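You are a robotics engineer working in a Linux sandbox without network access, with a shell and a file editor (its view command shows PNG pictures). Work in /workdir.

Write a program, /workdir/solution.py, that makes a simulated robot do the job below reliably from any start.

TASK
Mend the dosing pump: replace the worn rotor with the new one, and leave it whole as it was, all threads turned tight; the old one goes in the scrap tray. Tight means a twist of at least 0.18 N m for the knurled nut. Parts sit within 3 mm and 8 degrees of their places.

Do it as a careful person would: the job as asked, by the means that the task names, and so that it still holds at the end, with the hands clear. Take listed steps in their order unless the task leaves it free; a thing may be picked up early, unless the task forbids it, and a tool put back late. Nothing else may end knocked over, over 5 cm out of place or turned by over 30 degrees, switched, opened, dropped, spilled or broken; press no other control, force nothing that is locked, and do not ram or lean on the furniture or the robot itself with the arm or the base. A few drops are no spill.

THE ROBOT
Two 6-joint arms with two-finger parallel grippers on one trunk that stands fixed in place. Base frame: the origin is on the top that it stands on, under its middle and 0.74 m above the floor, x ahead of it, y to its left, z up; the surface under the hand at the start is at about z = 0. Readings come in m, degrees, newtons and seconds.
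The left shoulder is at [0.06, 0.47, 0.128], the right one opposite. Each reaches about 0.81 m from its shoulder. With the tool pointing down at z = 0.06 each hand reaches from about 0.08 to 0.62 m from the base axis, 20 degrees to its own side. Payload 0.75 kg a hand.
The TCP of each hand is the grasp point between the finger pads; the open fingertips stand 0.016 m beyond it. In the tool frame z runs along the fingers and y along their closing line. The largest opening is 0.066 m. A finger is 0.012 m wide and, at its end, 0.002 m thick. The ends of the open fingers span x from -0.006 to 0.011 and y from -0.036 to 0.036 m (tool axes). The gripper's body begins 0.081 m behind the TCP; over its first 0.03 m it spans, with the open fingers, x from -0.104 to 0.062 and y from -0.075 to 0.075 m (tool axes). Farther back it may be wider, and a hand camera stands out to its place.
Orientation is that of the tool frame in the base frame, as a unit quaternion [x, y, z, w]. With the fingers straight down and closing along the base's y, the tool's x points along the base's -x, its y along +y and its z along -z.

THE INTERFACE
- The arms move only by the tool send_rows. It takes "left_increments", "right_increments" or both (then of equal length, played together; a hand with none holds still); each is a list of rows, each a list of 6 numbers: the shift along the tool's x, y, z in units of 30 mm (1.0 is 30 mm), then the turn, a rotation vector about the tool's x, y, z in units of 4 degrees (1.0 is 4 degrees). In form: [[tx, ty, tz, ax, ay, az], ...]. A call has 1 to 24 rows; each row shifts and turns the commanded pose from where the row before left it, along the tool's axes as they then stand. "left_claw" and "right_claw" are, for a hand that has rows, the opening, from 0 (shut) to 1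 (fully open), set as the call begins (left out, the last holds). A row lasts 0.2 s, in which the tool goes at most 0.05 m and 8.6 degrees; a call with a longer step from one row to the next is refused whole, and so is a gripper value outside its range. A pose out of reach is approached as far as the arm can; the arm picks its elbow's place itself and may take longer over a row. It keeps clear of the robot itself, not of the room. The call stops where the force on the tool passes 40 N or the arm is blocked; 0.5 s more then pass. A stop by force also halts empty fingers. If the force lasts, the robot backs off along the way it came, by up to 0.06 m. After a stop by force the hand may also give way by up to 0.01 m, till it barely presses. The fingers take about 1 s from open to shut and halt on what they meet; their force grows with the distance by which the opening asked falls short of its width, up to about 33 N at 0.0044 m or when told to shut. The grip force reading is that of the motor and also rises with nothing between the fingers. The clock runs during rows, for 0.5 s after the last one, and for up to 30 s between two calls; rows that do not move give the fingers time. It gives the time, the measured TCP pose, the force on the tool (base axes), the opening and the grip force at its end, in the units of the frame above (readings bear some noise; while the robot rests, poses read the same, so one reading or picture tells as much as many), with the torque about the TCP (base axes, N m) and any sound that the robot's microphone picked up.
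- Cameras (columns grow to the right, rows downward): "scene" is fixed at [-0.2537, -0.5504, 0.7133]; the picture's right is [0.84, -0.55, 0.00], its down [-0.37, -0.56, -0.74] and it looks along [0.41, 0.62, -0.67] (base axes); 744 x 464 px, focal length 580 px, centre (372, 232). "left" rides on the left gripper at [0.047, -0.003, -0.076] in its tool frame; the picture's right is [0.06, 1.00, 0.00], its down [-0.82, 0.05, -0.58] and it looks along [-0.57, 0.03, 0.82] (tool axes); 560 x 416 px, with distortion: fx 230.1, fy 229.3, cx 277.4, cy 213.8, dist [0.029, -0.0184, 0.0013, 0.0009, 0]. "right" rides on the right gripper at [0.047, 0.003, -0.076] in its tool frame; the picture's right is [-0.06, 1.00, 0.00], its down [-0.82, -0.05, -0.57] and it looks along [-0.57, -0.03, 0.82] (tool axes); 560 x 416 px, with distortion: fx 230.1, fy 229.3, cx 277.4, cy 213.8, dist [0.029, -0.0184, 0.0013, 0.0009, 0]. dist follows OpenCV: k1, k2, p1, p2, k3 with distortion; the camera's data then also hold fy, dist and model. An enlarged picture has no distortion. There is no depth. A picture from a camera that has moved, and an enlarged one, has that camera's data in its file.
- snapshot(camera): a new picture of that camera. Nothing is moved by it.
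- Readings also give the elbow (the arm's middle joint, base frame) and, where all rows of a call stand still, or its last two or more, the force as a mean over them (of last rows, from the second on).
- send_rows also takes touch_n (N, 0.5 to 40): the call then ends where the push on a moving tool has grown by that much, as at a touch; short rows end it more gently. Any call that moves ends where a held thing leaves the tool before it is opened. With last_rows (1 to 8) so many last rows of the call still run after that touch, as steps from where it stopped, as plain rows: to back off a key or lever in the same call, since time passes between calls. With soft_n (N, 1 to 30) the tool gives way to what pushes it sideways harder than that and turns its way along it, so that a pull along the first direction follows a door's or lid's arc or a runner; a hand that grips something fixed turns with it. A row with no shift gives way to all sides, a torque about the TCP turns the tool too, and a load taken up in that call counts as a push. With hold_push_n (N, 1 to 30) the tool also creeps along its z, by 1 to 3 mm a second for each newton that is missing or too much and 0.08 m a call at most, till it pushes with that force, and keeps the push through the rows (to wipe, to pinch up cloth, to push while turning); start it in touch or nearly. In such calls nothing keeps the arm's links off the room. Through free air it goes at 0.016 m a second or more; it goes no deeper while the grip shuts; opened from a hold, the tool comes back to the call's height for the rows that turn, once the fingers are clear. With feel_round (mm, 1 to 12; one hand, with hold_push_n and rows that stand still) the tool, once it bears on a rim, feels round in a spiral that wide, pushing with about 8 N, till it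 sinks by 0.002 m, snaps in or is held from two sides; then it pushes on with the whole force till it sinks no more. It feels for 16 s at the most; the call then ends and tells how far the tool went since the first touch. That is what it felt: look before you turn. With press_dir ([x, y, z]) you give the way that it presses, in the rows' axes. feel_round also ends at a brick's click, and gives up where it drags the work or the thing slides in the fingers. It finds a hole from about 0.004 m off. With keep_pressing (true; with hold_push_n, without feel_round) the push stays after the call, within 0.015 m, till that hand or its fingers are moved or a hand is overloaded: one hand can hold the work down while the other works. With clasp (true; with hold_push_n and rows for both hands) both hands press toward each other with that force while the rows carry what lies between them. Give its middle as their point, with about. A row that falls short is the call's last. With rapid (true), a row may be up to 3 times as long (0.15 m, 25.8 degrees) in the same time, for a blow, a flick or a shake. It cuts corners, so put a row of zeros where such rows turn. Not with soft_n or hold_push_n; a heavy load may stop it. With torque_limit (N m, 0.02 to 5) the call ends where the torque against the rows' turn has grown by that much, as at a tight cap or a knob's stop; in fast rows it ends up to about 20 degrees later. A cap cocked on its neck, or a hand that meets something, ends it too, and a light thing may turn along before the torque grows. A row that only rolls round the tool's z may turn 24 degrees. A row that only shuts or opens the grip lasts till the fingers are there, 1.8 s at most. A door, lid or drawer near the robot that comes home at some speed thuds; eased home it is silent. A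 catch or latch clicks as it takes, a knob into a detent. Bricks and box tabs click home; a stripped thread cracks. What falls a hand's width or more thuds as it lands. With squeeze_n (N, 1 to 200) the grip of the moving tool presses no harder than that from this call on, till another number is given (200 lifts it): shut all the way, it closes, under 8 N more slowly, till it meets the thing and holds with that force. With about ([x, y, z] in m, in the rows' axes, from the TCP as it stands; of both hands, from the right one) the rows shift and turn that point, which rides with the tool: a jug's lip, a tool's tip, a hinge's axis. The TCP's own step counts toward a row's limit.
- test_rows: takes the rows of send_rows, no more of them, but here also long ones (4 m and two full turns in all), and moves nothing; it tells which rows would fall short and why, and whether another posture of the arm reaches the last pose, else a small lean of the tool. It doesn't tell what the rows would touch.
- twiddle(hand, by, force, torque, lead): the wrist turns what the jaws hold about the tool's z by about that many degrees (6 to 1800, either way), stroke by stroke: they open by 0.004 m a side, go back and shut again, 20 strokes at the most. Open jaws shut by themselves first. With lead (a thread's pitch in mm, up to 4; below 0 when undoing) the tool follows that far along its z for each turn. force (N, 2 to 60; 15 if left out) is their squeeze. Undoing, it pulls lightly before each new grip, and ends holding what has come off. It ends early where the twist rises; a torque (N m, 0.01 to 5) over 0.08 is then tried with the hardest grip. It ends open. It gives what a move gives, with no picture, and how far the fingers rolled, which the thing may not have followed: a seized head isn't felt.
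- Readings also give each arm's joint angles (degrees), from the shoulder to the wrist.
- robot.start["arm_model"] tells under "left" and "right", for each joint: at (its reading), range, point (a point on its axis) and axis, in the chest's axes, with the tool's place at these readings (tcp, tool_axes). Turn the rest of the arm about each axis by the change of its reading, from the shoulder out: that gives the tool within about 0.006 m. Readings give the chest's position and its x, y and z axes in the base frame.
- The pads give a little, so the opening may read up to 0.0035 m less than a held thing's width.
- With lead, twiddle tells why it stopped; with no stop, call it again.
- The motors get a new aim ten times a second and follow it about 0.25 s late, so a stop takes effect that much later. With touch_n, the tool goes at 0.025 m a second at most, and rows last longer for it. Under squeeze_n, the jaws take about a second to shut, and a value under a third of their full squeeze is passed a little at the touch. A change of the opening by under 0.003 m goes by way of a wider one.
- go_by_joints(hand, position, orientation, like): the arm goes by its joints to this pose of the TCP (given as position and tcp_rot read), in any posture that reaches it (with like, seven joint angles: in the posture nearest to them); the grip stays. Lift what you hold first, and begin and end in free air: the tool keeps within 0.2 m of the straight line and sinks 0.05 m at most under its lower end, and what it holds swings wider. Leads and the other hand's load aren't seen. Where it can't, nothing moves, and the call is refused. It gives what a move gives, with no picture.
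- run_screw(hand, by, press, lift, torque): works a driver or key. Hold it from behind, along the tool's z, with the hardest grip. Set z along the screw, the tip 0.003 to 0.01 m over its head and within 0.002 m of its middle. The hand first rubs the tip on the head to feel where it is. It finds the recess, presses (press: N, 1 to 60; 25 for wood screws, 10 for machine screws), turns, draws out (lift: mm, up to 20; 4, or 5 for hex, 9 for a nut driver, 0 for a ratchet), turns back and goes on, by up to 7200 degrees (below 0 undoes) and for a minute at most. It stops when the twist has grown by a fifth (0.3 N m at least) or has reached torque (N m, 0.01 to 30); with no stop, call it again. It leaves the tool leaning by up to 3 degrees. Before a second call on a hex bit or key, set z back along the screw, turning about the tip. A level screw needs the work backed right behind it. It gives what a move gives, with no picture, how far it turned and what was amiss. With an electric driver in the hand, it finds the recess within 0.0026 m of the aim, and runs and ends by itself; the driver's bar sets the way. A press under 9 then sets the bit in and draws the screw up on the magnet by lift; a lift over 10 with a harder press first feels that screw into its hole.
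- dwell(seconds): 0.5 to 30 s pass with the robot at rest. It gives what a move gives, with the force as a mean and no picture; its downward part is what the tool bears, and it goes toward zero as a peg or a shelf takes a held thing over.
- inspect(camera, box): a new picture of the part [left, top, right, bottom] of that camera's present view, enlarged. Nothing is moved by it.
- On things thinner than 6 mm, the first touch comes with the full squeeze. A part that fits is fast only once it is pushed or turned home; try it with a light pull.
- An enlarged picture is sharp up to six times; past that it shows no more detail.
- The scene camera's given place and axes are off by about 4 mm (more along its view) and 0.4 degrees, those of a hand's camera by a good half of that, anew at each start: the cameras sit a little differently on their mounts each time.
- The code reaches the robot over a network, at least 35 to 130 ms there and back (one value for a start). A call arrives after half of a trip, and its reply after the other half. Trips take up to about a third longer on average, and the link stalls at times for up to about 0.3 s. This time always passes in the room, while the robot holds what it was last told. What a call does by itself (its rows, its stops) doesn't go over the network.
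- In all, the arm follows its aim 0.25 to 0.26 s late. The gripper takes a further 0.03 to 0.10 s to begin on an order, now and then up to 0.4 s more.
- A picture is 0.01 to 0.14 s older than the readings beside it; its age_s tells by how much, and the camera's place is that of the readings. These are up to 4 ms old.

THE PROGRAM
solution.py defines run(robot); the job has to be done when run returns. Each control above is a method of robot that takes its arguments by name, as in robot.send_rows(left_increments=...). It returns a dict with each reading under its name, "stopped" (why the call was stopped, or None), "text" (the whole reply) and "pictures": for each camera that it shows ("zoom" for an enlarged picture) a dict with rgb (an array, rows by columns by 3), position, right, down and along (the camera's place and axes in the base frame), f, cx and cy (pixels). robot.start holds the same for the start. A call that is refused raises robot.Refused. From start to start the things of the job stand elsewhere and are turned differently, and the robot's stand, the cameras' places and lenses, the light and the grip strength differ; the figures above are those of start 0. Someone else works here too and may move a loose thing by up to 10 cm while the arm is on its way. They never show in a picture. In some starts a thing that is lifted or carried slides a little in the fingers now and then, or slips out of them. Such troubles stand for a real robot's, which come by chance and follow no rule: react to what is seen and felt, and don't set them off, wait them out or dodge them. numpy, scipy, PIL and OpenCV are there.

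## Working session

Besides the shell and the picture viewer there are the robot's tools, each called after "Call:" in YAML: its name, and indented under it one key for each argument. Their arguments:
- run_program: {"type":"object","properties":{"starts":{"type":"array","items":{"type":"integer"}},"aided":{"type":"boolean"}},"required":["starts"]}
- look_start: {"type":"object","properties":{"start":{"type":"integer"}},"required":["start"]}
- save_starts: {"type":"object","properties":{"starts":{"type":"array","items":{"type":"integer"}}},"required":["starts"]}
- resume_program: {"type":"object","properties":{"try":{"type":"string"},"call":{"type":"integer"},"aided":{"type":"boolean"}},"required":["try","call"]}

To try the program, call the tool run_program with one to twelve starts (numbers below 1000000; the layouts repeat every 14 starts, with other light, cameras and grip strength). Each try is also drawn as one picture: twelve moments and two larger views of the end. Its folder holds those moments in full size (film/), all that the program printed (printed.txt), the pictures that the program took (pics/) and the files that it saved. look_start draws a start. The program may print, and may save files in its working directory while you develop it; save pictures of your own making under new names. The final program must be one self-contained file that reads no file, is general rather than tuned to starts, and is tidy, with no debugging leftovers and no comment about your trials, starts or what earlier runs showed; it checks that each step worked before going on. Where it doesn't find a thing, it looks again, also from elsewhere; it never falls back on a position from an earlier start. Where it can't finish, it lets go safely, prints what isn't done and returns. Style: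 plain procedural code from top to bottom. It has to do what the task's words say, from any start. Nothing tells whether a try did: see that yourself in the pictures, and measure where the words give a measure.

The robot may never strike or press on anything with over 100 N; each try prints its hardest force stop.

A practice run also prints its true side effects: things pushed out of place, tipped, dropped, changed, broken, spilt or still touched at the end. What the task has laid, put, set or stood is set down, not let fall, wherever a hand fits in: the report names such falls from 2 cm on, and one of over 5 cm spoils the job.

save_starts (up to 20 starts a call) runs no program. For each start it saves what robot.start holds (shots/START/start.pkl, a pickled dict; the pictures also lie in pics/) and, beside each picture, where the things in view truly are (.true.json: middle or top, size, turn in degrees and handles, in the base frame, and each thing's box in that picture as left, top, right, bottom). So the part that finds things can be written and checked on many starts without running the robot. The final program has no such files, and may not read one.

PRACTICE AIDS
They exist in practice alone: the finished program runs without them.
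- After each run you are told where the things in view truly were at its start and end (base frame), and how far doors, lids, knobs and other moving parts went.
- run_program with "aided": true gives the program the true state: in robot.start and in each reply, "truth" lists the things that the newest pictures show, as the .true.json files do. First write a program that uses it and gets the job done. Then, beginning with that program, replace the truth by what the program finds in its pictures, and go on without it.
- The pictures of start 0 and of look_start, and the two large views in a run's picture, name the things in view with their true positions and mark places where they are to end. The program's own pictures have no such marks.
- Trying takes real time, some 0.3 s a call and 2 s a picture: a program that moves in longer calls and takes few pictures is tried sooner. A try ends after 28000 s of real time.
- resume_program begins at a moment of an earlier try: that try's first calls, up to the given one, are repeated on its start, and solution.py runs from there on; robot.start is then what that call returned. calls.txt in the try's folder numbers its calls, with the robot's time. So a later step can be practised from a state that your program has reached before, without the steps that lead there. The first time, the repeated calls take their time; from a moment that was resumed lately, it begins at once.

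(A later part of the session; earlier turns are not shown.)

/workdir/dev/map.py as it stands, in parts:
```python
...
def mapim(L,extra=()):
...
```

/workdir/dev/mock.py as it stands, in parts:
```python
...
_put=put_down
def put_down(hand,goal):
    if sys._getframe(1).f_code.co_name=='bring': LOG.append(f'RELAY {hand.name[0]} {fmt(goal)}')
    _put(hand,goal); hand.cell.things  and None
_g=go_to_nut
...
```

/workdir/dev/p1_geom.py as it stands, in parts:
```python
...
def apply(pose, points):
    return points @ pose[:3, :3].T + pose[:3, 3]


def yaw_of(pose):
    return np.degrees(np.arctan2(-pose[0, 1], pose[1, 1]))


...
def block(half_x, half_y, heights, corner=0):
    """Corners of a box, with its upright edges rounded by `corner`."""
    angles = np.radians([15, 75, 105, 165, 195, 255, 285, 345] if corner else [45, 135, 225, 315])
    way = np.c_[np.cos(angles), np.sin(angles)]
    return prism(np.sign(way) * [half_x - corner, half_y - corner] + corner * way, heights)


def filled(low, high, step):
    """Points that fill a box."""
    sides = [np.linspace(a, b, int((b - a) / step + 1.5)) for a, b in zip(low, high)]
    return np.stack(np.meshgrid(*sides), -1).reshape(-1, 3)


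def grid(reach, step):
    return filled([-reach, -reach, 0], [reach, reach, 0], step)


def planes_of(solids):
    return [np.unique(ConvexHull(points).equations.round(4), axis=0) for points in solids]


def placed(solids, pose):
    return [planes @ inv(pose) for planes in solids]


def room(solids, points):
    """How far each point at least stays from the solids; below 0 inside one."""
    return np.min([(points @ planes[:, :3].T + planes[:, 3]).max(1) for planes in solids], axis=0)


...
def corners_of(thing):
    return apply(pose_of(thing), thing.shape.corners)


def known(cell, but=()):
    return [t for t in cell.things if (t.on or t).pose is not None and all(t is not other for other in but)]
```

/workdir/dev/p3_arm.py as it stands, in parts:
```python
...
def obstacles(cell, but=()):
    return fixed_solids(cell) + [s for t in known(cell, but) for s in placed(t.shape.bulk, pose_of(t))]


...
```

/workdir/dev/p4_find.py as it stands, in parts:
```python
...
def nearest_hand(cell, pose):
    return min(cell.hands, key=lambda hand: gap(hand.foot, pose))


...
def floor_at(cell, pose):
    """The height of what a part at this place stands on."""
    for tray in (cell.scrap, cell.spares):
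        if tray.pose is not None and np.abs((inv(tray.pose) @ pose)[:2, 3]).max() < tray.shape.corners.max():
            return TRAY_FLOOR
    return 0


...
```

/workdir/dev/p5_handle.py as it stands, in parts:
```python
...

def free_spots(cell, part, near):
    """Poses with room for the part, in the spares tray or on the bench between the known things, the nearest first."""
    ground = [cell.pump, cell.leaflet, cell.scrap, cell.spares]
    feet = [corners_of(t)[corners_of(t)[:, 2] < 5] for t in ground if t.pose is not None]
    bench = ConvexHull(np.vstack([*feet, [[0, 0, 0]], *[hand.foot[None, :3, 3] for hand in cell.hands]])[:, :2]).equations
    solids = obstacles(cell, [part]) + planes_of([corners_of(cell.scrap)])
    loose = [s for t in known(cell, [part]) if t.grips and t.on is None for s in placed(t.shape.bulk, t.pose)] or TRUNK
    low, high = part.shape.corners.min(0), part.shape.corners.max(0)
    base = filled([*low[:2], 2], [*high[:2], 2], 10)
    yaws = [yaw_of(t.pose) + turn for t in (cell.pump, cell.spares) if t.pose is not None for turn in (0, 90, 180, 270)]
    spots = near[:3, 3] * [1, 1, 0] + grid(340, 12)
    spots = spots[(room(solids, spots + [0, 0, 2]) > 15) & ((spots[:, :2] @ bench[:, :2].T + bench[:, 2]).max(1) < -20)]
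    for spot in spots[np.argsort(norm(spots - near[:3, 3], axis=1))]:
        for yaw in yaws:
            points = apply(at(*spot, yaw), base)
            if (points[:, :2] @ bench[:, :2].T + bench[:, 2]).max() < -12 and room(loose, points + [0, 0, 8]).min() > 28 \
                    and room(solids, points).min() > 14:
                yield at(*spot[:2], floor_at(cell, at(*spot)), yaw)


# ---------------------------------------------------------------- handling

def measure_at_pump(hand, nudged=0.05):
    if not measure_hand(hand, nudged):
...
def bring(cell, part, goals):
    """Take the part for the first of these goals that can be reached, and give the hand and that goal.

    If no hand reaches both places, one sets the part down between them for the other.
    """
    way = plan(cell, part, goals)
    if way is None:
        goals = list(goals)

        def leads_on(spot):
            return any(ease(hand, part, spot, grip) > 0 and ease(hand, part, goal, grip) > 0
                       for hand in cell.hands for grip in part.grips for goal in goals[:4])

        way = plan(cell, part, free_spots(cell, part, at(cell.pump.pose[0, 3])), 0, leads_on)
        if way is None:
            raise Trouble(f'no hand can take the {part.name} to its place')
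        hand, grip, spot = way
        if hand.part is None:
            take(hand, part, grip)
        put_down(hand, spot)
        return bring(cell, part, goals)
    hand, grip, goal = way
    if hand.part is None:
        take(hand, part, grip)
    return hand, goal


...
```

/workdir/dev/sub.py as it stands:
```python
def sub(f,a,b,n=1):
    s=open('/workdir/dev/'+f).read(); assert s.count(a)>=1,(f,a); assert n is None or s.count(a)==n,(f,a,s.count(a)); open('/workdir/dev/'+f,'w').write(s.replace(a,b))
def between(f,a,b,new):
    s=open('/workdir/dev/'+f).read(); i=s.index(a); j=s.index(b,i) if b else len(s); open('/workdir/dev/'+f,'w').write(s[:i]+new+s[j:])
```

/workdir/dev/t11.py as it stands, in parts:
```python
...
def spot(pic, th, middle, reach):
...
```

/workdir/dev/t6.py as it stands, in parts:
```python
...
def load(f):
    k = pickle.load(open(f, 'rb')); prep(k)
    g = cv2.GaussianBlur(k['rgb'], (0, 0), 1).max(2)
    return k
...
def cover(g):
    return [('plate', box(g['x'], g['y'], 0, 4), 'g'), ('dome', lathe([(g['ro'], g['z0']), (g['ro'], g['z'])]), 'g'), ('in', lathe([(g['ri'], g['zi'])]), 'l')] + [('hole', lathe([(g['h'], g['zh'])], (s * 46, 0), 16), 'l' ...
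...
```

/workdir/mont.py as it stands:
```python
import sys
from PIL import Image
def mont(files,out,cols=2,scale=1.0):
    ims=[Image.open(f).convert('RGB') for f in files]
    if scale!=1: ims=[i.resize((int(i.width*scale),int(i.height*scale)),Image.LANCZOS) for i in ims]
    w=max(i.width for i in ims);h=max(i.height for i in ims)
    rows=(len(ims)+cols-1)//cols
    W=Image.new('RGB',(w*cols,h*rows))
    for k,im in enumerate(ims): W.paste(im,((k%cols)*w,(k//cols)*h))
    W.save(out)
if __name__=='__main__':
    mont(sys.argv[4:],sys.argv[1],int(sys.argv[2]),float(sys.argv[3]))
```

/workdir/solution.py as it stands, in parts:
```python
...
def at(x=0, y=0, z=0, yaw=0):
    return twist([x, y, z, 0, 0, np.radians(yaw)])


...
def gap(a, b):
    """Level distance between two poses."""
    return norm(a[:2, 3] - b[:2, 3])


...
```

View /workdir/m.png

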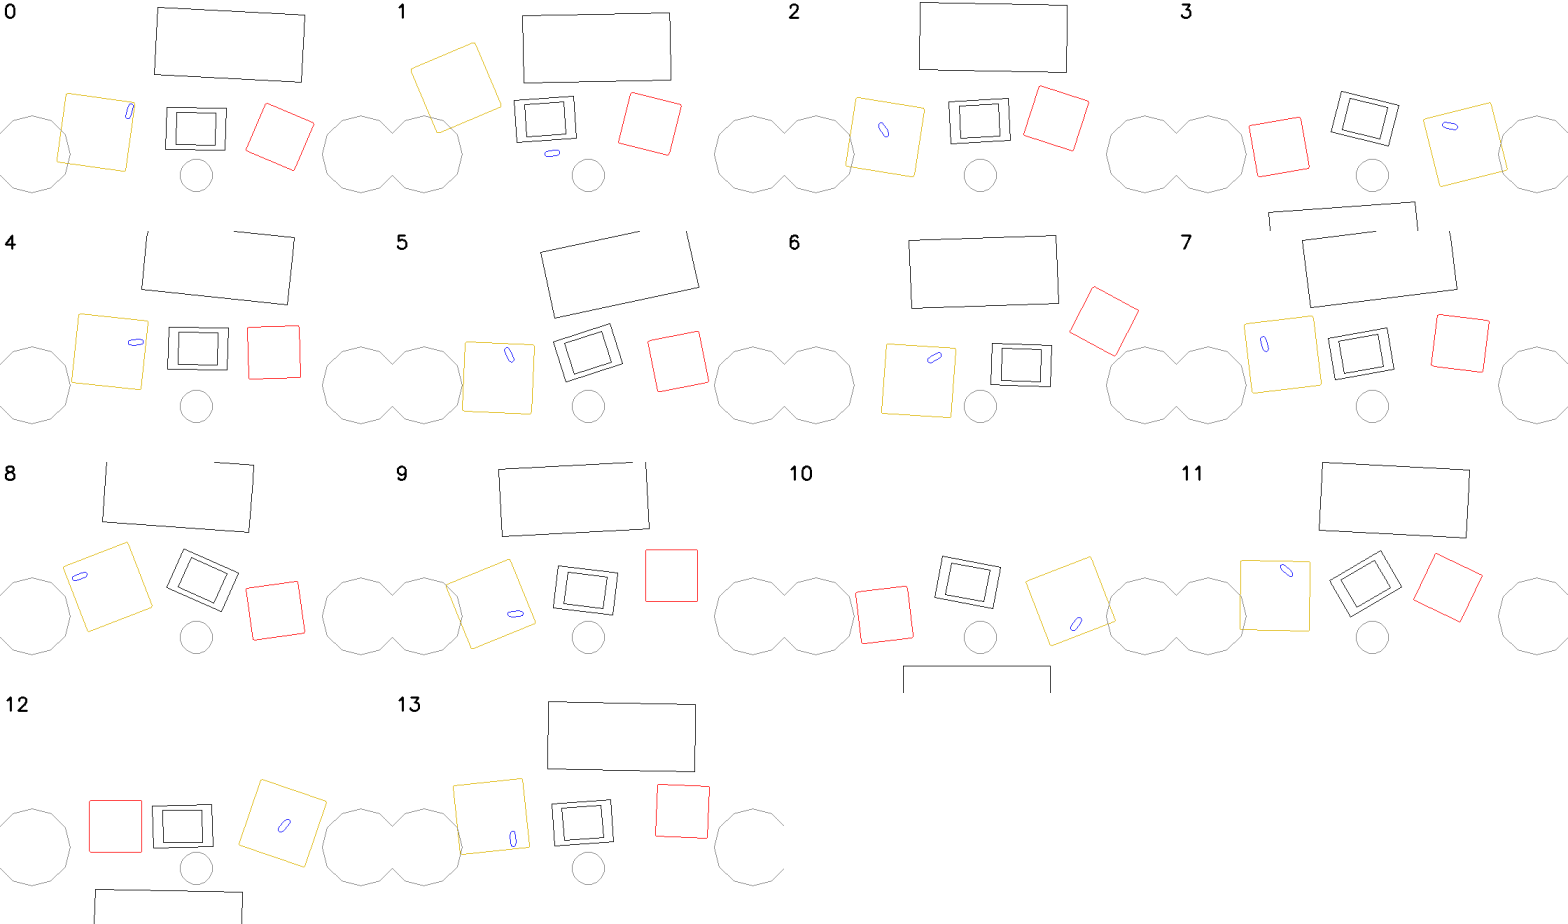

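```bash
cd /workdir/dev; export OMP_NUM_THREADS=1; python3 - <<'E'
from sub import *
between('p5_handle.py','def free_spots','# ---------------------------------------------------------------- handling','''def free_spots(cell, part, near):
    """Poses with room for the part, in the spares tray or on the bench between the known things, the best first."""
    ground = [corners_of(t) for t in known(cell, cell.parts)] + [apply(hand.foot, ARM_FOOT) for hand in cell.hands]
    bench = ConvexHull(np.vstack(ground)[:, :2]).equations
    solids = obstacles(cell, [part]) + planes_of([corners_of(cell.scrap)])
    tall = obstacles(cell, [cell.pump, *cell.parts]) + placed(planes_of([block(60, 40, [0, 120])]), cell.pump.pose)
    base = filled([*part.shape.corners.min(0)[:2], 3], [*part.shape.corners.max(0)[:2], 3], 19)

    def free(points):
        return np.minimum(room(solids, points), -(points[:, :2] @ bench[:, :2].T + bench[:, 2]).max(1))

    spots = near[:3, 3] * [1, 1, 0] + grid(360, 10)
    spots = spots[free(spots + [0, 0, 3]) > base[:, 1].max() + 12]
    reach = norm(spots - nearest_hand(cell, near).foot[:3, 3], axis=1)
    costs = norm(spots - near[:3, 3], axis=1) / 15 + np.abs(reach - 370).clip(110) / 4 - room(tall, spots + [0, 0, 105]).clip(0, 110) / 3
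    scored = []
    for yaw in [yaw_of(t.pose) + turn for t in (cell.pump, cell.spares) if t.pose is not None for turn in (0, 90)]:
        spare = free((apply(at(yaw=yaw), base) + spots[:, None]).reshape(-1, 3)).reshape(len(spots), -1).min(1)
        scored += [(cost - min(by, 32), *spot[:2], yaw) for cost, by, spot in zip(costs, spare, spots) if by > 12]
    return [at(x, y, floor_at(cell, at(x, y)), yaw + turn) for _, x, y, yaw in sorted(scored)[:600] for turn in (0, 180)]


''')
sub('p5_handle.py','''        goals = list(goals)

''','')
E
cat >> mock.py <<'E'
    if len(sys.argv)>2:
        import map as M
        cv2.imwrite(f'/tmp/map{n}.png',cv2.resize(cv2.putText(M.mapim(R.L,EXTRA),str(n),(5,25),0,.9,(0,0,0),2),None,fx=.7,fy=.7,interpolation=cv2.INTER_AREA))
E
python3 - <<'E'
from sub import *
sub('mock.py',"    _put(hand,goal); hand.cell.things  and None","    EXTRA.append((apply(goal,hand.part.shape.corners),(0,160,0) if hand.name=='left' else (200,0,200))); _put(hand,goal)")
sub('mock.py',"LOG=[];","LOG=[]; EXTRA=[];")
E
(python3 mock.py [0,1,2,3,4,5,6] m > o1.txt &  python3 mock.py [7,8,9,10,11,12,13] m > o2.txt; wait); cat o1.txt o2.txt; python3 ../mont.py /workdir/m.png 4 1 $(for i in $(seq 0 13); do echo /tmp/map$i.png; done)
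```

```text
0 613s 257c real30 worst(12, '[46.9 78.3 110.3 yaw -25.7 tilt 0.0]') span140,-140 nut:rr0y59>(182,-135,0)y52 span140,-140 nut:lr0y-31>(4,117,0)y-38 cover:lr0y-1>(283,211,0)y-8 worn:rr0y89>(110,-239,4)y67 new:lr0y-15>(133,1,66)y-91 cover:lr0y-8>(133,1,84)y-1 nut:rr0y-38>(132,-45,94)y-31 nut:lr0y22>(134,47,94)y29
1 633s 272c real31 worst(30, '[35.8 143.9 100.1 yaw -89.1 tilt 0.0]') span140,-140 nut:lr0y-56>(3,137,0)y-56 span140,-140 nut:lr0y-56>(-3,199,0)y-56 cover:lr0y4>(260,363,4)y113 RELAY l [160.0 -10.0 0.0 yaw 4.0 tilt 0.0] worn:rr1y94>(147,-176,4)y-14 worn:rr1y94>(147,-176,4)y-14 new:lr0y-84>(160,123,66)y-86 cover:lr0y-67>(160,123,84)y-176 nut:lr0y-56>(163,77,94)y-56 nut:lr0y34>(157,169,94)y34
2 614s 257c real38 worst(27, '[242.6 157.9 23.0 yaw -69.0 tilt 0.0]') span140,-140 nut:rr0y63>(-3,-134,0)y51 span140,-140 nut:lr0y-57>(243,158,0)y-69 cover:lr0y3>(275,262,0)y-9 worn:rr0y93>(163,-217,4)y72 new:lr0y-150>(155,2,66)y-87 cover:lr0y-9>(155,2,84)y3 nut:rr0y-9>(157,-44,94)y3 nut:lr0y51>(153,48,94)y63
3 618s 258c real32 worst(19, '[73.1 90.6 116.7 yaw -164.0 tilt 0.0]') span140,-140 nut:lr0y-164>(53,96,0)y-164 span140,-140 nut:rr0y76>(71,-114,0)y76 cover:lr0y-14>(-28,141,0)y14 worn:lr0y-104>(81,266,4)y-80 new:rr0y77>(162,21,66)y76 cover:lr0y14>(162,21,84)y-14 nut:lr0y16>(173,66,94)y16 nut:rr0y-14>(151,-24,94)y-14
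4 623s 258c real29 worst(11, '[44.2 -91.0 23.0 yaw -6.0 tilt 0.0]') span140,-140 nut:rr0y-1>(44,-91,0)y-6 span140,-140 nut:lr0y-61>(36,111,0)y-66 cover:rr0y-1>(15,-185,0)y-1 worn:rr0y89>(154,-222,4)y91 new:lr1y4>(165,-5,66)y179 cover:rr0y-1>(165,-5,84)y-1 nut:rr0y-36>(164,-51,94)y-31 nut:lr0y24>(166,41,94)y29
5 618s 254c real30 worst(16, '[231.1 149.4 93.3 yaw 5.1 tilt 0.0]') span140,-140 nut:rr0y78>(47,-103,0)y57 span140,-140 nut:lr0y-102>(289,215,0)y-123 cover:lr0y18>(53,251,4)y-3 worn:rr0y108>(128,-257,4)y101 new:lr0y-155>(153,1,66)y-72 cover:lr0y-3>(153,1,84)y18 nut:rr0y-33>(167,-43,94)y-12 nut:lr0y-3>(139,45,94)y18
6 618s 269c real40 worst(17, '[246.4 -163.0 23.0 yaw 58.0 tilt 0.0]') span140,-140 nut:rr0y58>(246,-163,0)y58 span140,-140 nut:rr0y148>(240,-101,0)y146 cover:rr1y88>(78,-277,0)y176 worn:rr0y88>(243,-354,4)y62 RELAY l [128.0 30.0 0.0 yaw -4.0 tilt 0.0] new:rr1y86>(118,-117,66)y-2 new:rr1y86>(118,-117,66)y-2 cover:rr1y176>(118,-117,84)y88 nut:rr0y88>(116,-163,94)y88 nut:rr0y146>(120,-71,94)y148
7 617s 258c real31 worst(22, '[10.0 122.0 17.0 yaw 7.0 tilt 0.0]') span140,-140 nut:rr0y70>(8,-143,0)y67 span140,-140 nut:lr0y-50>(142,207,4)y-53 cover:lr0y10>(10,122,0)y7 worn:rr0y100>(180,-251,4)y83 new:lr0y-164>(150,32,66)y-80 cover:lr0y7>(150,32,84)y10 nut:rr0y7>(158,-13,94)y10 nut:lr0y7>(142,77,94)y10
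8 629s 260c real35 worst(32, '[244.3 -180.0 37.0 yaw 66.0 tilt 0.0]') span140,-140 nut:rr0y66>(244,-180,0)y66 span140,-140 nut:lr0y-84>(222,124,0)y-39 cover:rr0y-24>(273,-258,0)y111 worn:rr0y66>(76,-226,4)y98 new:lr0y-67>(163,-18,66)y66 cover:rr0y-69>(163,-18,84)y156 nut:rr0y-24>(144,-60,94)y-24 nut:lr0y21>(182,24,94)y-24
9 623s 258c real39 worst(25, '[254.0 328.0 17.0 yaw 22.0 tilt 0.0]') span140,-140 nut:rr0y53>(-2,-148,0)y53 span140,-140 nut:lr0y-67>(190,154,0)y-67 cover:lr0y-7>(254,328,0)y22 worn:rr0y83>(176,-238,4)y90 new:lr1y4>(134,8,66)y173 cover:lr0y22>(134,8,84)y-7 nut:rr0y-7>(128,-38,94)y-7 nut:lr0y53>(140,54,94)y53
10 629s 257c real34 worst(13, '[-103.0 306.0 17.0 yaw -11.0 tilt 0.0]') span140,-140 nut:lr0y-71>(36,101,0)y-71 span140,-140 nut:rr0y49>(88,-109,0)y81 cover:lr0y-11>(-103,306,0)y-11 worn:lr0y-101>(64,274,4)y-83 new:rr0y145>(157,36,66)y79 cover:lr0y-11>(157,36,84)y-11 nut:lr0y-161>(166,81,94)y-161 nut:rr0y-9>(148,-9,94)y-41
11 618s 257c real29 worst(22, '[246.0 -90.8 23.0 yaw 89.0 tilt 0.0]') span140,-140 nut:rr0y120>(246,-91,0)y89 span140,-140 nut:lr0y-30>(40,129,0)y-61 cover:lr0y30>(283,239,0)y-1 worn:rr0y120>(142,-216,4)y65 new:lr0y-132>(153,19,66)y-60 cover:lr0y-1>(153,19,84)y30 nut:rr0y-61>(176,-21,94)y-30 nut:lr0y149>(130,59,94)y-180
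12 636s 262c real34 worst(-5, '[-0.8 105.0 194.1 yaw -139.0 tilt 0.0]') span140,-140 nut:lr0y-119>(-1,105,0)y-139 span140,-140 nut:rr0y61>(171,-107,0)y41 cover:rr0y1>(0,-131,0)y-19 worn:lr0y-89>(120,231,4)y-90 new:rr0y137>(120,39,66)y91 cover:rr0y-19>(120,39,84)y1 nut:lr0y131>(119,85,94)y151 nut:rr0y-49>(121,-7,94)y-29
13 618s 258c real37 worst(13, '[3.2 -119.9 23.0 yaw 64.0 tilt 0.0]') span140,-140 nut:rr0y64>(3,-120,0)y64 span140,-140 nut:lr0y-56>(7,162,0)y-56 cover:lr0y4>(170,276,4)y6 worn:rr0y94>(163,-269,4)y88 new:lr0y-177>(130,16,66)y-86 cover:lr0y6>(130,16,84)y4 nut:rr0y4>(133,-30,94)y4 nut:lr0y4>(127,62,94)y4
```

View /workdir/m.png

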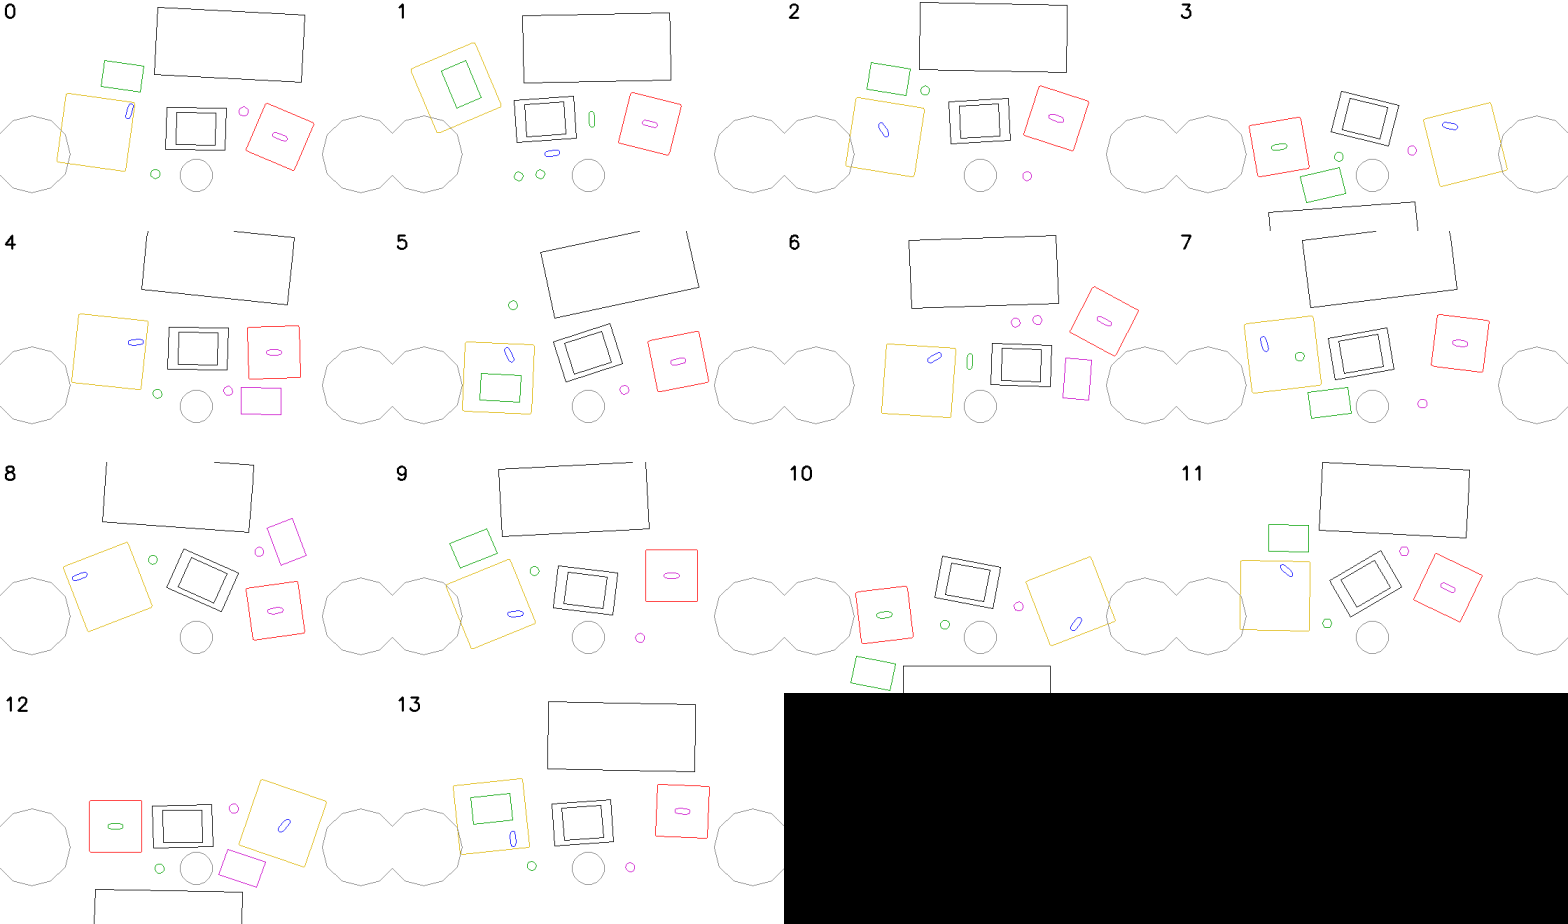

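```bash
cd /workdir/dev; export OMP_NUM_THREADS=1; python3 - <<'E'
from sub import *
between('p5_handle.py','    def free(points):','    scored = []','''    def inland(points):
        return -(points[:, :2] @ bench[:, :2].T + bench[:, 2]).max(1)

    def free(points):
        return np.minimum(room(solids, points), inland(points))

    spots = near[:3, 3] * [1, 1, 0] + grid(360, 10)
    spots = spots[free(spots + [0, 0, 3]) > base[:, 1].max() + 12]
    reach = norm(spots - nearest_hand(cell, near).foot[:3, 3], axis=1)
    costs = (norm(spots - near[:3, 3], axis=1) / 15 + np.abs(reach - 360).clip(130) / 4 - inland(spots).clip(0, 100) / 4
             - room(tall, spots + [0, 0, 105]).clip(0, 100) / 3 - (spots[:, 0].clip(None, 60) + norm(spots, axis=1).clip(0, 190)) / 4)
''')
sub('p5_handle.py','min(by, 32)','min(by, 26)')
E
(python3 mock.py [0,1,2,3,4,5,6] m > o1.txt &  python3 mock.py [7,8,9,10,11,12,13] m > o2.txt; wait); cat o1.txt o2.txt | cut -c1-330; python3 ../mont.py /workdir/m.png 4 .8 $(for i in $(seq 0 13); do echo /tmp/map$i.png; done)
```

```text
0 614s 257c real37 worst(21, '[321.2 -160.4 248.2 yaw 0.2 tilt 0.8]') span140,-140 nut:rr0y59>(162,-135,0)y52 span140,-140 nut:lr0y-121>(124,147,0)y-128 cover:lr0y-1>(283,211,0)y-8 worn:rr0y89>(110,-239,4)y67 new:lr0y-15>(133,1,66)y-91 cover:lr0y-8>(133,1,84)y-1 nut:rr0y-68>(132,-45,94)y-61 nut:lr0y52>(134,47,94)y59
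1 627s 269c real33 worst(33, '[63.0 103.0 34.0 yaw -84.0 tilt 0.0]') span140,-140 nut:lr0y64>(193,-13,0)y64 span140,-140 nut:lr0y-56>(227,309,4)y-37 cover:lr0y-176>(80,273,0)y-86 RELAY l [150.0 -20.0 0.0 yaw -67.0 tilt 0.0] worn:rr0y113>(147,-176,4)y76 worn:rr0y113>(147,-176,4)y76 new:lr0y-84>(160,123,66)y-86 cover:lr0y-86>(160,
2 609s 256c real34 worst(21, '[247.4 -123.9 23.0 yaw 81.0 tilt 0.0]') span140,-140 nut:rr0y93>(247,-124,0)y81 span140,-140 nut:lr0y-57>(233,158,0)y-69 cover:lr0y3>(275,262,0)y-9 worn:rr0y93>(163,-217,4)y72 new:lr0y-150>(155,2,66)y-87 cover:lr0y-9>(155,2,84)y3 nut:rr0y81>(157,-44,94)y93 nut:lr0y51>(153,48,94)y63
3 613s 254c real39 worst(20, '[42.0 111.0 18.0 yaw -14.0 tilt 0.0]') span140,-140 nut:lr0y-104>(133,156,0)y-104 span140,-140 nut:rr0y46>(81,-214,4)y74 cover:lr1y-104>(42,111,0)y-14 worn:lr0y-104>(81,266,4)y-80 new:rr0y77>(162,21,66)y76 cover:lr1y-14>(162,21,84)y-104 nut:lr0y-104>(173,66,94)y-104 nut:rr0y14>(151,-24,94)y-14
4 616s 255c real34 worst(12, '[274.2 -31.0 23.0 yaw 54.0 tilt 0.0]') span140,-140 nut:rr0y59>(274,-31,0)y54 span140,-140 nut:lr0y-61>(136,201,4)y-66 cover:rr0y-1>(245,-355,0)y89 worn:rr0y89>(154,-222,4)y91 new:lr1y4>(165,-5,66)y179 cover:rr0y89>(165,-5,84)y-1 nut:rr0y54>(164,-51,94)y59 nut:lr0y-6>(166,41,94)y-1
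5 618s 258c real43 worst(13, '[218.8 184.7 23.0 yaw -63.0 tilt 0.0]') span140,-140 nut:rr0y108>(217,-123,0)y87 span140,-140 nut:lr0y-42>(219,185,0)y-63 cover:lr0y18>(293,201,0)y18 worn:rr0y108>(128,-257,4)y101 new:lr0y-155>(153,1,66)y-72 cover:lr0y18>(153,1,84)y18 nut:rr0y-33>(167,-43,94)y-12 nut:lr0y-3>(139,45,94)y18
6 625s 268c real42 worst(13, '[249.6 -111.0 23.0 yaw -62.0 tilt 0.0]') span140,-140 nut:rr0y58>(246,-163,0)y56 span140,-140 nut:rr0y-62>(250,-111,0)y-62 cover:rr1y88>(98,-267,0)y176 worn:rr0y88>(243,-354,4)y62 RELAY l [188.0 30.0 0.0 yaw -4.0 tilt 0.0] new:rr0y176>(118,-117,66)y88 new:rr0y176>(118,-117,66)y88 cover:rr1y176>(118,
7 622s 259c real40 worst(19, '[268.0 -93.3 23.0 yaw 67.0 tilt 0.0]') span140,-140 nut:rr0y70>(268,-93,0)y67 span140,-140 nut:lr0y-50>(112,197,4)y-53 cover:lr1y-80>(300,262,0)y97 worn:rr0y100>(180,-251,4)y83 new:lr0y-164>(150,32,66)y-80 cover:lr1y97>(150,32,84)y-80 nut:rr0y97>(158,-13,94)y100 nut:lr0y7>(142,77,94)y10
8 636s 262c real40 worst(32, '[244.3 -180.0 37.0 yaw 66.0 tilt 0.0]') span140,-140 nut:rr0y66>(244,-180,0)y66 span140,-140 nut:lr0y66>(222,124,0)y66 cover:rr0y-24>(263,-258,0)y111 worn:rr0y66>(76,-226,4)y98 new:lr0y-67>(163,-18,66)y66 cover:rr0y-69>(163,-18,84)y156 nut:rr0y-24>(144,-60,94)y-24 nut:lr0y36>(182,24,94)y36
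9 623s 259c real45 worst(10, '[258.4 -67.7 23.0 yaw 53.0 tilt 0.0]') span140,-140 nut:rr0y53>(258,-68,0)y53 span140,-140 nut:lr0y-67>(190,154,0)y-67 cover:lr0y-7>(124,278,4)y22 worn:rr0y83>(176,-238,4)y90 new:lr1y4>(134,8,66)y173 cover:lr0y22>(134,8,84)y-7 nut:rr0y83>(128,-38,94)y83 nut:lr0y53>(140,54,94)y53
10 617s 254c real33 worst(14, '[7.0 106.0 28.4 yaw -11.0 tilt 0.0]') span140,-140 nut:lr0y-71>(66,151,0)y-71 span140,-140 nut:rr0y49>(128,-199,4)y49 cover:lr1y-101>(7,106,0)y-11 worn:lr0y-101>(64,274,4)y-83 new:rr0y145>(157,36,66)y79 cover:lr1y-11>(157,36,84)y-101 nut:lr0y-11>(166,81,94)y-11 nut:rr0y-11>(148,-9,94)y-11
11 618s 256c real35 worst(22, '[246.0 -90.8 23.0 yaw 89.0 tilt 0.0]') span140,-140 nut:rr0y120>(246,-91,0)y89 span140,-140 nut:lr0y-30>(250,119,0)y-61 cover:lr0y30>(283,239,0)y-1 worn:rr0y120>(142,-216,4)y65 new:lr0y-132>(153,19,66)y-60 cover:lr0y-1>(153,19,84)y30 nut:rr0y-61>(176,-21,94)y-30 nut:lr0y-61>(130,59,94)y-30
12 618s 256c real43 worst(15, '[57.4 -49.7 150.0 yaw 33.6 tilt 0.0]') span140,-140 nut:lr0y-59>(9,195,0)y-59 span140,-140 nut:rr0y61>(111,-187,4)y41 cover:rr0y1>(0,-131,0)y-19 worn:lr0y-89>(120,231,4)y-90 new:rr0y137>(120,39,66)y91 cover:rr0y-19>(120,39,84)y1 nut:lr0y1>(119,85,94)y1 nut:rr0y11>(121,-7,94)y31
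13 612s 253c real34 worst(30, '[130.0 16.0 106.0 yaw -176.0 tilt 0.0]') span140,-140 nut:rr0y64>(153,-120,0)y64 span140,-140 nut:lr0y-56>(147,232,4)y-56 cover:lr0y-176>(150,306,4)y-86 worn:rr0y94>(163,-269,4)y88 new:lr0y-177>(130,16,66)y-86 cover:lr0y-86>(130,16,84)y-176 nut:rr0y-56>(133,-30,94)y-56 nut:lr0y4>(127,62,94)y4
```

View /workdir/m.png

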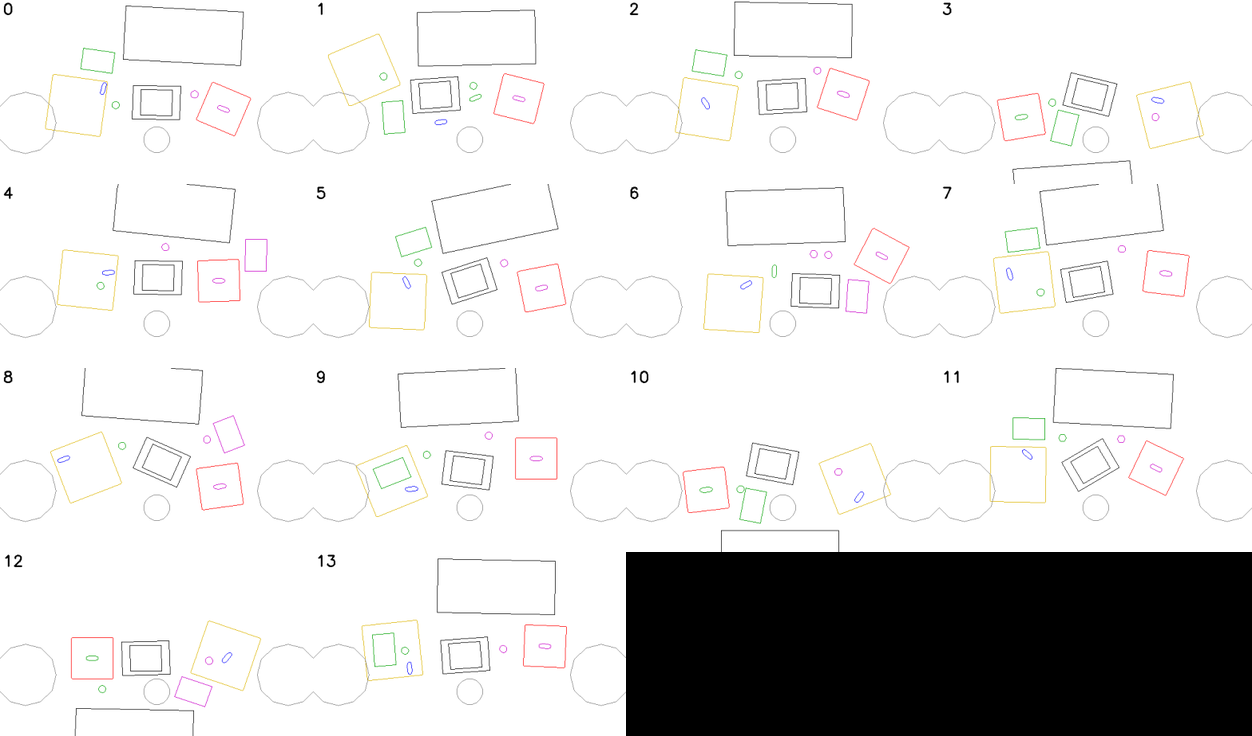

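```bash
cd /workdir/dev; export OMP_NUM_THREADS=1; python3 - <<'E'
from sub import *
between('p5_handle.py','    reach = norm(spots - nearest','    scored = []','''    strain = np.min([np.abs(norm(spots - hand.foot[:3, 3], axis=1) - 350).clip(130) + max(gap(hand.foot, near), 480)
                     for hand in cell.hands], axis=0)
    ample = (room(tall, spots + [0, 0, 105]).clip(0, 120) + inland(spots).clip(0, 100)
             + spots[:, 0].clip(None, 60) + norm(spots, axis=1).clip(0, 190))
    costs = norm(spots - near[:3, 3], axis=1) / 15 + (strain - ample) / 4
''')
sub('p5_handle.py','''    tall = obstacles''','''    if part.symmetry < 90 and cell.cover.on is cell.pump:
        for kept in free_spots(cell, cell.cover, cell.pump.pose)[:1]:
            solids += placed(cell.cover.shape.bulk, kept)
    tall = obstacles''')
E
(python3 mock.py [0,1,2,3,4,5,6] m > o1.txt &  python3 mock.py [7,8,9,10,11,12,13] m > o2.txt; wait); cat o1.txt o2.txt | cut -c1-250; python3 ../mont.py /workdir/m.png 4 .7 $(for i in $(seq 0 13); do echo /tmp/map$i.png; done)
```

```text
0 614s 257c real39 worst(21, '[321.2 -160.4 248.2 yaw 0.2 tilt 0.8]') span140,-140 nut:rr0y59>(162,-135,0)y52 span140,-140 nut:lr0y-121>(124,147,0)y-128 cover:lr0y-1>(283,211,0)y-8 worn:rr0y89>(110,-239,4)y67 new:lr0y-15>(133,1,66)y-91 cover:lr0y-8>(
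1 622s 267c real45 worst(25, '[190.0 -50.0 29.0 yaw 4.0 tilt 0.0]') span140,-140 nut:lr0y-86>(193,-3,0)y-86 span140,-140 nut:lr0y-56>(227,319,4)y-56 cover:lr0y-176>(80,273,0)y-86 RELAY l [190.0 -50.0 0.0 yaw 4.0 tilt 0.0] worn:rr0y-176>(147,-176,4)y7
2 609s 256c real38 worst(21, '[247.4 -123.9 23.0 yaw 81.0 tilt 0.0]') span140,-140 nut:rr0y93>(247,-124,0)y81 span140,-140 nut:lr0y-57>(233,158,0)y-69 cover:lr0y3>(275,262,0)y-9 worn:rr0y93>(163,-217,4)y72 new:lr0y-150>(155,2,66)y-87 cover:lr0y-9>(15
3 608s 254c real31 worst(49, '[120.9 -113.6 23.0 yaw 104.0 tilt 0.0]') span140,-140 nut:lr0y-104>(133,156,0)y-104 span140,-140 nut:rr0y76>(121,-114,0)y104 cover:rr0y-14>(72,-259,4)y14 worn:lr0y-104>(81,266,4)y-80 new:rr0y77>(162,21,66)y76 cover:rr0y1
4 612s 255c real44 worst(18, '[264.2 -61.0 23.0 yaw 54.0 tilt 0.0]') span140,-140 nut:rr0y59>(264,-61,0)y54 span140,-140 nut:lr0y-61>(286,151,0)y-66 cover:lr0y179>(165,265,4)y-96 worn:rr0y89>(154,-222,4)y91 new:lr1y4>(165,-5,66)y179 cover:lr0y-96>(16
5 609s 254c real39 worst(18, '[226.6 156.5 116.7 yaw 0.8 tilt 0.0]') span140,-140 nut:rr0y108>(217,-123,0)y87 span140,-140 nut:lr0y-42>(79,205,4)y-63 cover:lr0y18>(243,191,0)y-3 worn:rr0y108>(128,-257,4)y101 new:lr0y-155>(153,1,66)y-72 cover:lr0y-3>(
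6 625s 268c real45 worst(13, '[249.6 -111.0 23.0 yaw -62.0 tilt 0.0]') span140,-140 nut:rr0y58>(246,-163,0)y56 span140,-140 nut:rr0y-62>(250,-111,0)y-62 cover:rr1y88>(98,-267,0)y176 worn:rr0y88>(243,-354,4)y62 RELAY l [188.0 30.0 0.0 yaw -4.0 tilt 0.
7 632s 260c real51 worst(18, '[242.0 127.3 23.0 yaw 67.0 tilt 0.0]') span140,-140 nut:rr0y70>(168,-103,0)y67 span140,-140 nut:lr0y-110>(242,127,0)y67 cover:lr0y-170>(160,232,4)y-83 worn:rr0y100>(180,-251,4)y83 new:lr0y-164>(150,32,66)y-80 cover:lr0y-
8 628s 259c real54 worst(11, '[243.0 -198.0 17.0 yaw 21.0 tilt 0.0]') span140,-140 nut:rr0y36>(254,-90,0)y81 span140,-140 nut:lr0y66>(222,124,0)y66 cover:rr0y-24>(243,-198,0)y21 worn:rr0y66>(76,-226,4)y98 new:lr0y-67>(163,-18,66)y66 cover:rr0y-159>(1
9 619s 254c real31 worst(10, '[258.4 -67.7 23.0 yaw 53.0 tilt 0.0]') span140,-140 nut:rr0y53>(258,-68,0)y53 span140,-140 nut:lr0y-67>(120,234,4)y-38 cover:lr0y173>(214,138,0)y-97 worn:rr0y83>(176,-238,4)y90 new:lr1y4>(134,8,66)y173 cover:lr1y-7>(134,
10 608s 254c real30 worst(44, '[128.2 -99.2 23.0 yaw 111.0 tilt 0.0]') span140,-140 nut:lr0y-71>(66,151,0)y-71 span140,-140 nut:rr0y79>(128,-99,0)y111 cover:rr0y-11>(127,-244,4)y21 worn:lr0y-101>(64,274,4)y-83 new:rr0y145>(157,36,66)y79 cover:rr0y21>
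11 618s 256c real44 worst(22, '[246.0 -90.8 23.0 yaw 89.0 tilt 0.0]') span140,-140 nut:rr0y120>(246,-91,0)y89 span140,-140 nut:lr0y-30>(250,119,0)y-61 cover:lr0y30>(283,239,0)y-1 worn:rr0y120>(142,-216,4)y65 new:lr0y-132>(153,19,66)y-60 cover:lr0y-1>
12 616s 254c real40 worst(16, '[61.7 -56.8 135.0 yaw 45.2 tilt 0.0]') span140,-140 nut:lr0y-59>(9,195,0)y-59 span140,-140 nut:rr0y61>(111,-187,4)y41 cover:rr0y1>(-20,-191,0)y-19 worn:lr0y-89>(120,231,4)y-90 new:rr0y137>(120,39,66)y91 cover:rr0y-19>(1
13 620s 258c real43 worst(17, '[236.8 101.9 23.0 yaw -116.0 tilt 0.0]') span140,-140 nut:rr0y64>(153,-120,0)y64 span140,-140 nut:lr0y-116>(237,102,0)y-116 cover:lr0y4>(170,276,4)y4 worn:rr0y94>(163,-269,4)y88 new:lr0y-177>(130,16,66)y-86 cover:lr0y4>
```

View /workdir/m.png

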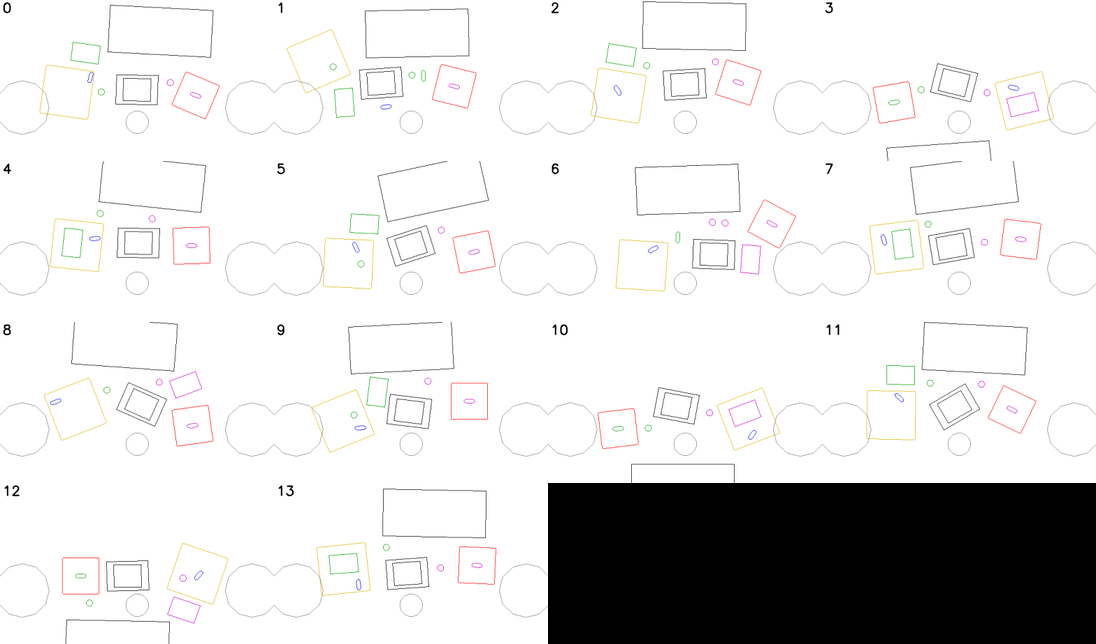

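```bash
cd /workdir; python3 - <<'E'
import json
for t in json.load(open('shots/0/pics/000_scene.true.json'))['things']: print(t)
E
ls runs; ls runs/021* | head -20; tail -5 runs/018*/calls.txt
```

```text
{'name': 'dosing pump', 'centre': [0.133, 0.001, 0.05], 'size': [0.17, 0.12, 0.1], 'yaw': -91.0, 'tilt': 0, 'foot_top_z': [0.0, 0.1], 'box': [329, 218, 444, 322]}
{'name': 'new rotor', 'centre': [0.183, 0.191, 0.02], 'size': [0.043, 0.016, 0.031], 'yaw': -15.0, 'tilt': 0, 'foot_top_z': [0.004, 0.035], 'box': [339, 187, 362, 205]}
{'name': 'pump cover', 'centre': [0.133, 0.001, 0.094], 'size': [0.114, 0.076, 0.02], 'yaw': -91.0, 'tilt': 0, 'foot_top_z': [0.084, 0.104], 'box': [347, 209, 424, 268]}
{'name': 'knurled nut', 'centre': [0.134, 0.047, 0.104], 'size': [0.026, 0.026, 0.032], 'yaw': -91.0, 'tilt': 0, 'foot_top_z': [0.088, 0.119], 'box': [362, 201, 378, 223]}
{'name': 'knurled nut', 'centre': [0.133, -0.045, 0.104], 'size': [0.026, 0.026, 0.032], 'yaw': -91.0, 'tilt': 0, 'foot_top_z': [0.088, 0.119], 'box': [394, 233, 412, 256]}
{'name': 'worn rotor', 'centre': [0.133, 0.001, 0.082], 'size': [0.043, 0.016, 0.031], 'yaw': -91.0, 'tilt': 0, 'foot_top_z': [0.066, 0.097], 'box': [376, 227, 395, 251]}
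{'name': 'scrap tray', 'top': [0.11, -0.239, 0.004], 'size': [0.136, 0.136], 'yaw': -113.0}
{'name': 'dosing pump leaflet', 'centre': [0.373, -0.095, 0.133], 'size': [0.42, 0.193, 0.265], 'yaw': -93.0, 'tilt': 0, 'foot_top_z': [0.0, 0.265], 'box': [417, 57, 633, 364]}
{'name': 'scrap tray', 'centre': [0.11, -0.239, 0.015], 'size': [0.15, 0.15, 0.03], 'yaw': -113.0, 'tilt': 0, 'foot_top_z': [0.0, 0.03], 'box': [405, 324, 539, 439]}
{'name': 'spares tray', 'centre': [0.123, 0.287, 0.007], 'size': [0.2, 0.2, 0.014], 'yaw': -98.0, 'tilt': 0, 'foot_top_z': [0.0, 0.014], 'box': [243, 146, 365, 231]}
002_start1
003_start0
004_start4
005_start4
006_start4
007_start4
008_start0
009_start0
010_start0
011_start0
012_start0
013_start0
014_start0
015_start0
016_start0
017_start0
018_start0
019_start0
021_start0
021_start1
021_start10
021_start12
021_start17
021_start2
021_start26
021_start3
021_start4
021_start5
021_start6
021_start8
022_start10
022_start15
022_start23
022_start26
022_start3
022_start6
022_start8
022_start9
runs/021_start0:
film
film.png
pics
printed.txt
solution.py

runs/021_start1:
calls.txt
film
film.png
parked.pkl
pics
printed.txt
solution.py

runs/021_start10:
calls.txt
film
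film.png
505 788.0 s send_rows
506 788.8 s send_rows
507 792.6 s send_rows
508 796.0 s send_rows
509 796.1 s inspect
```

```bash
cd /workdir; df -h . | tail -1; du -sh runs; ls runs/022_start3/pics | head; ls runs/018*/pics | tail -4; nproc; free -g | head -2
```

```text
/dev/vda        252G  2.4G   79G   3% /
903M	runs
000_left.json
000_left.png
000_right.json
000_right.png
000_scene.json
000_scene.png
004_scene.json
004_scene.png
008_zoom.json
008_zoom.png
560_zoom.json
560_zoom.png
567_zoom.json
567_zoom.png
2
               total        used        free      shared  buff/cache   available
Mem:               3           0           3           0           0           3
```

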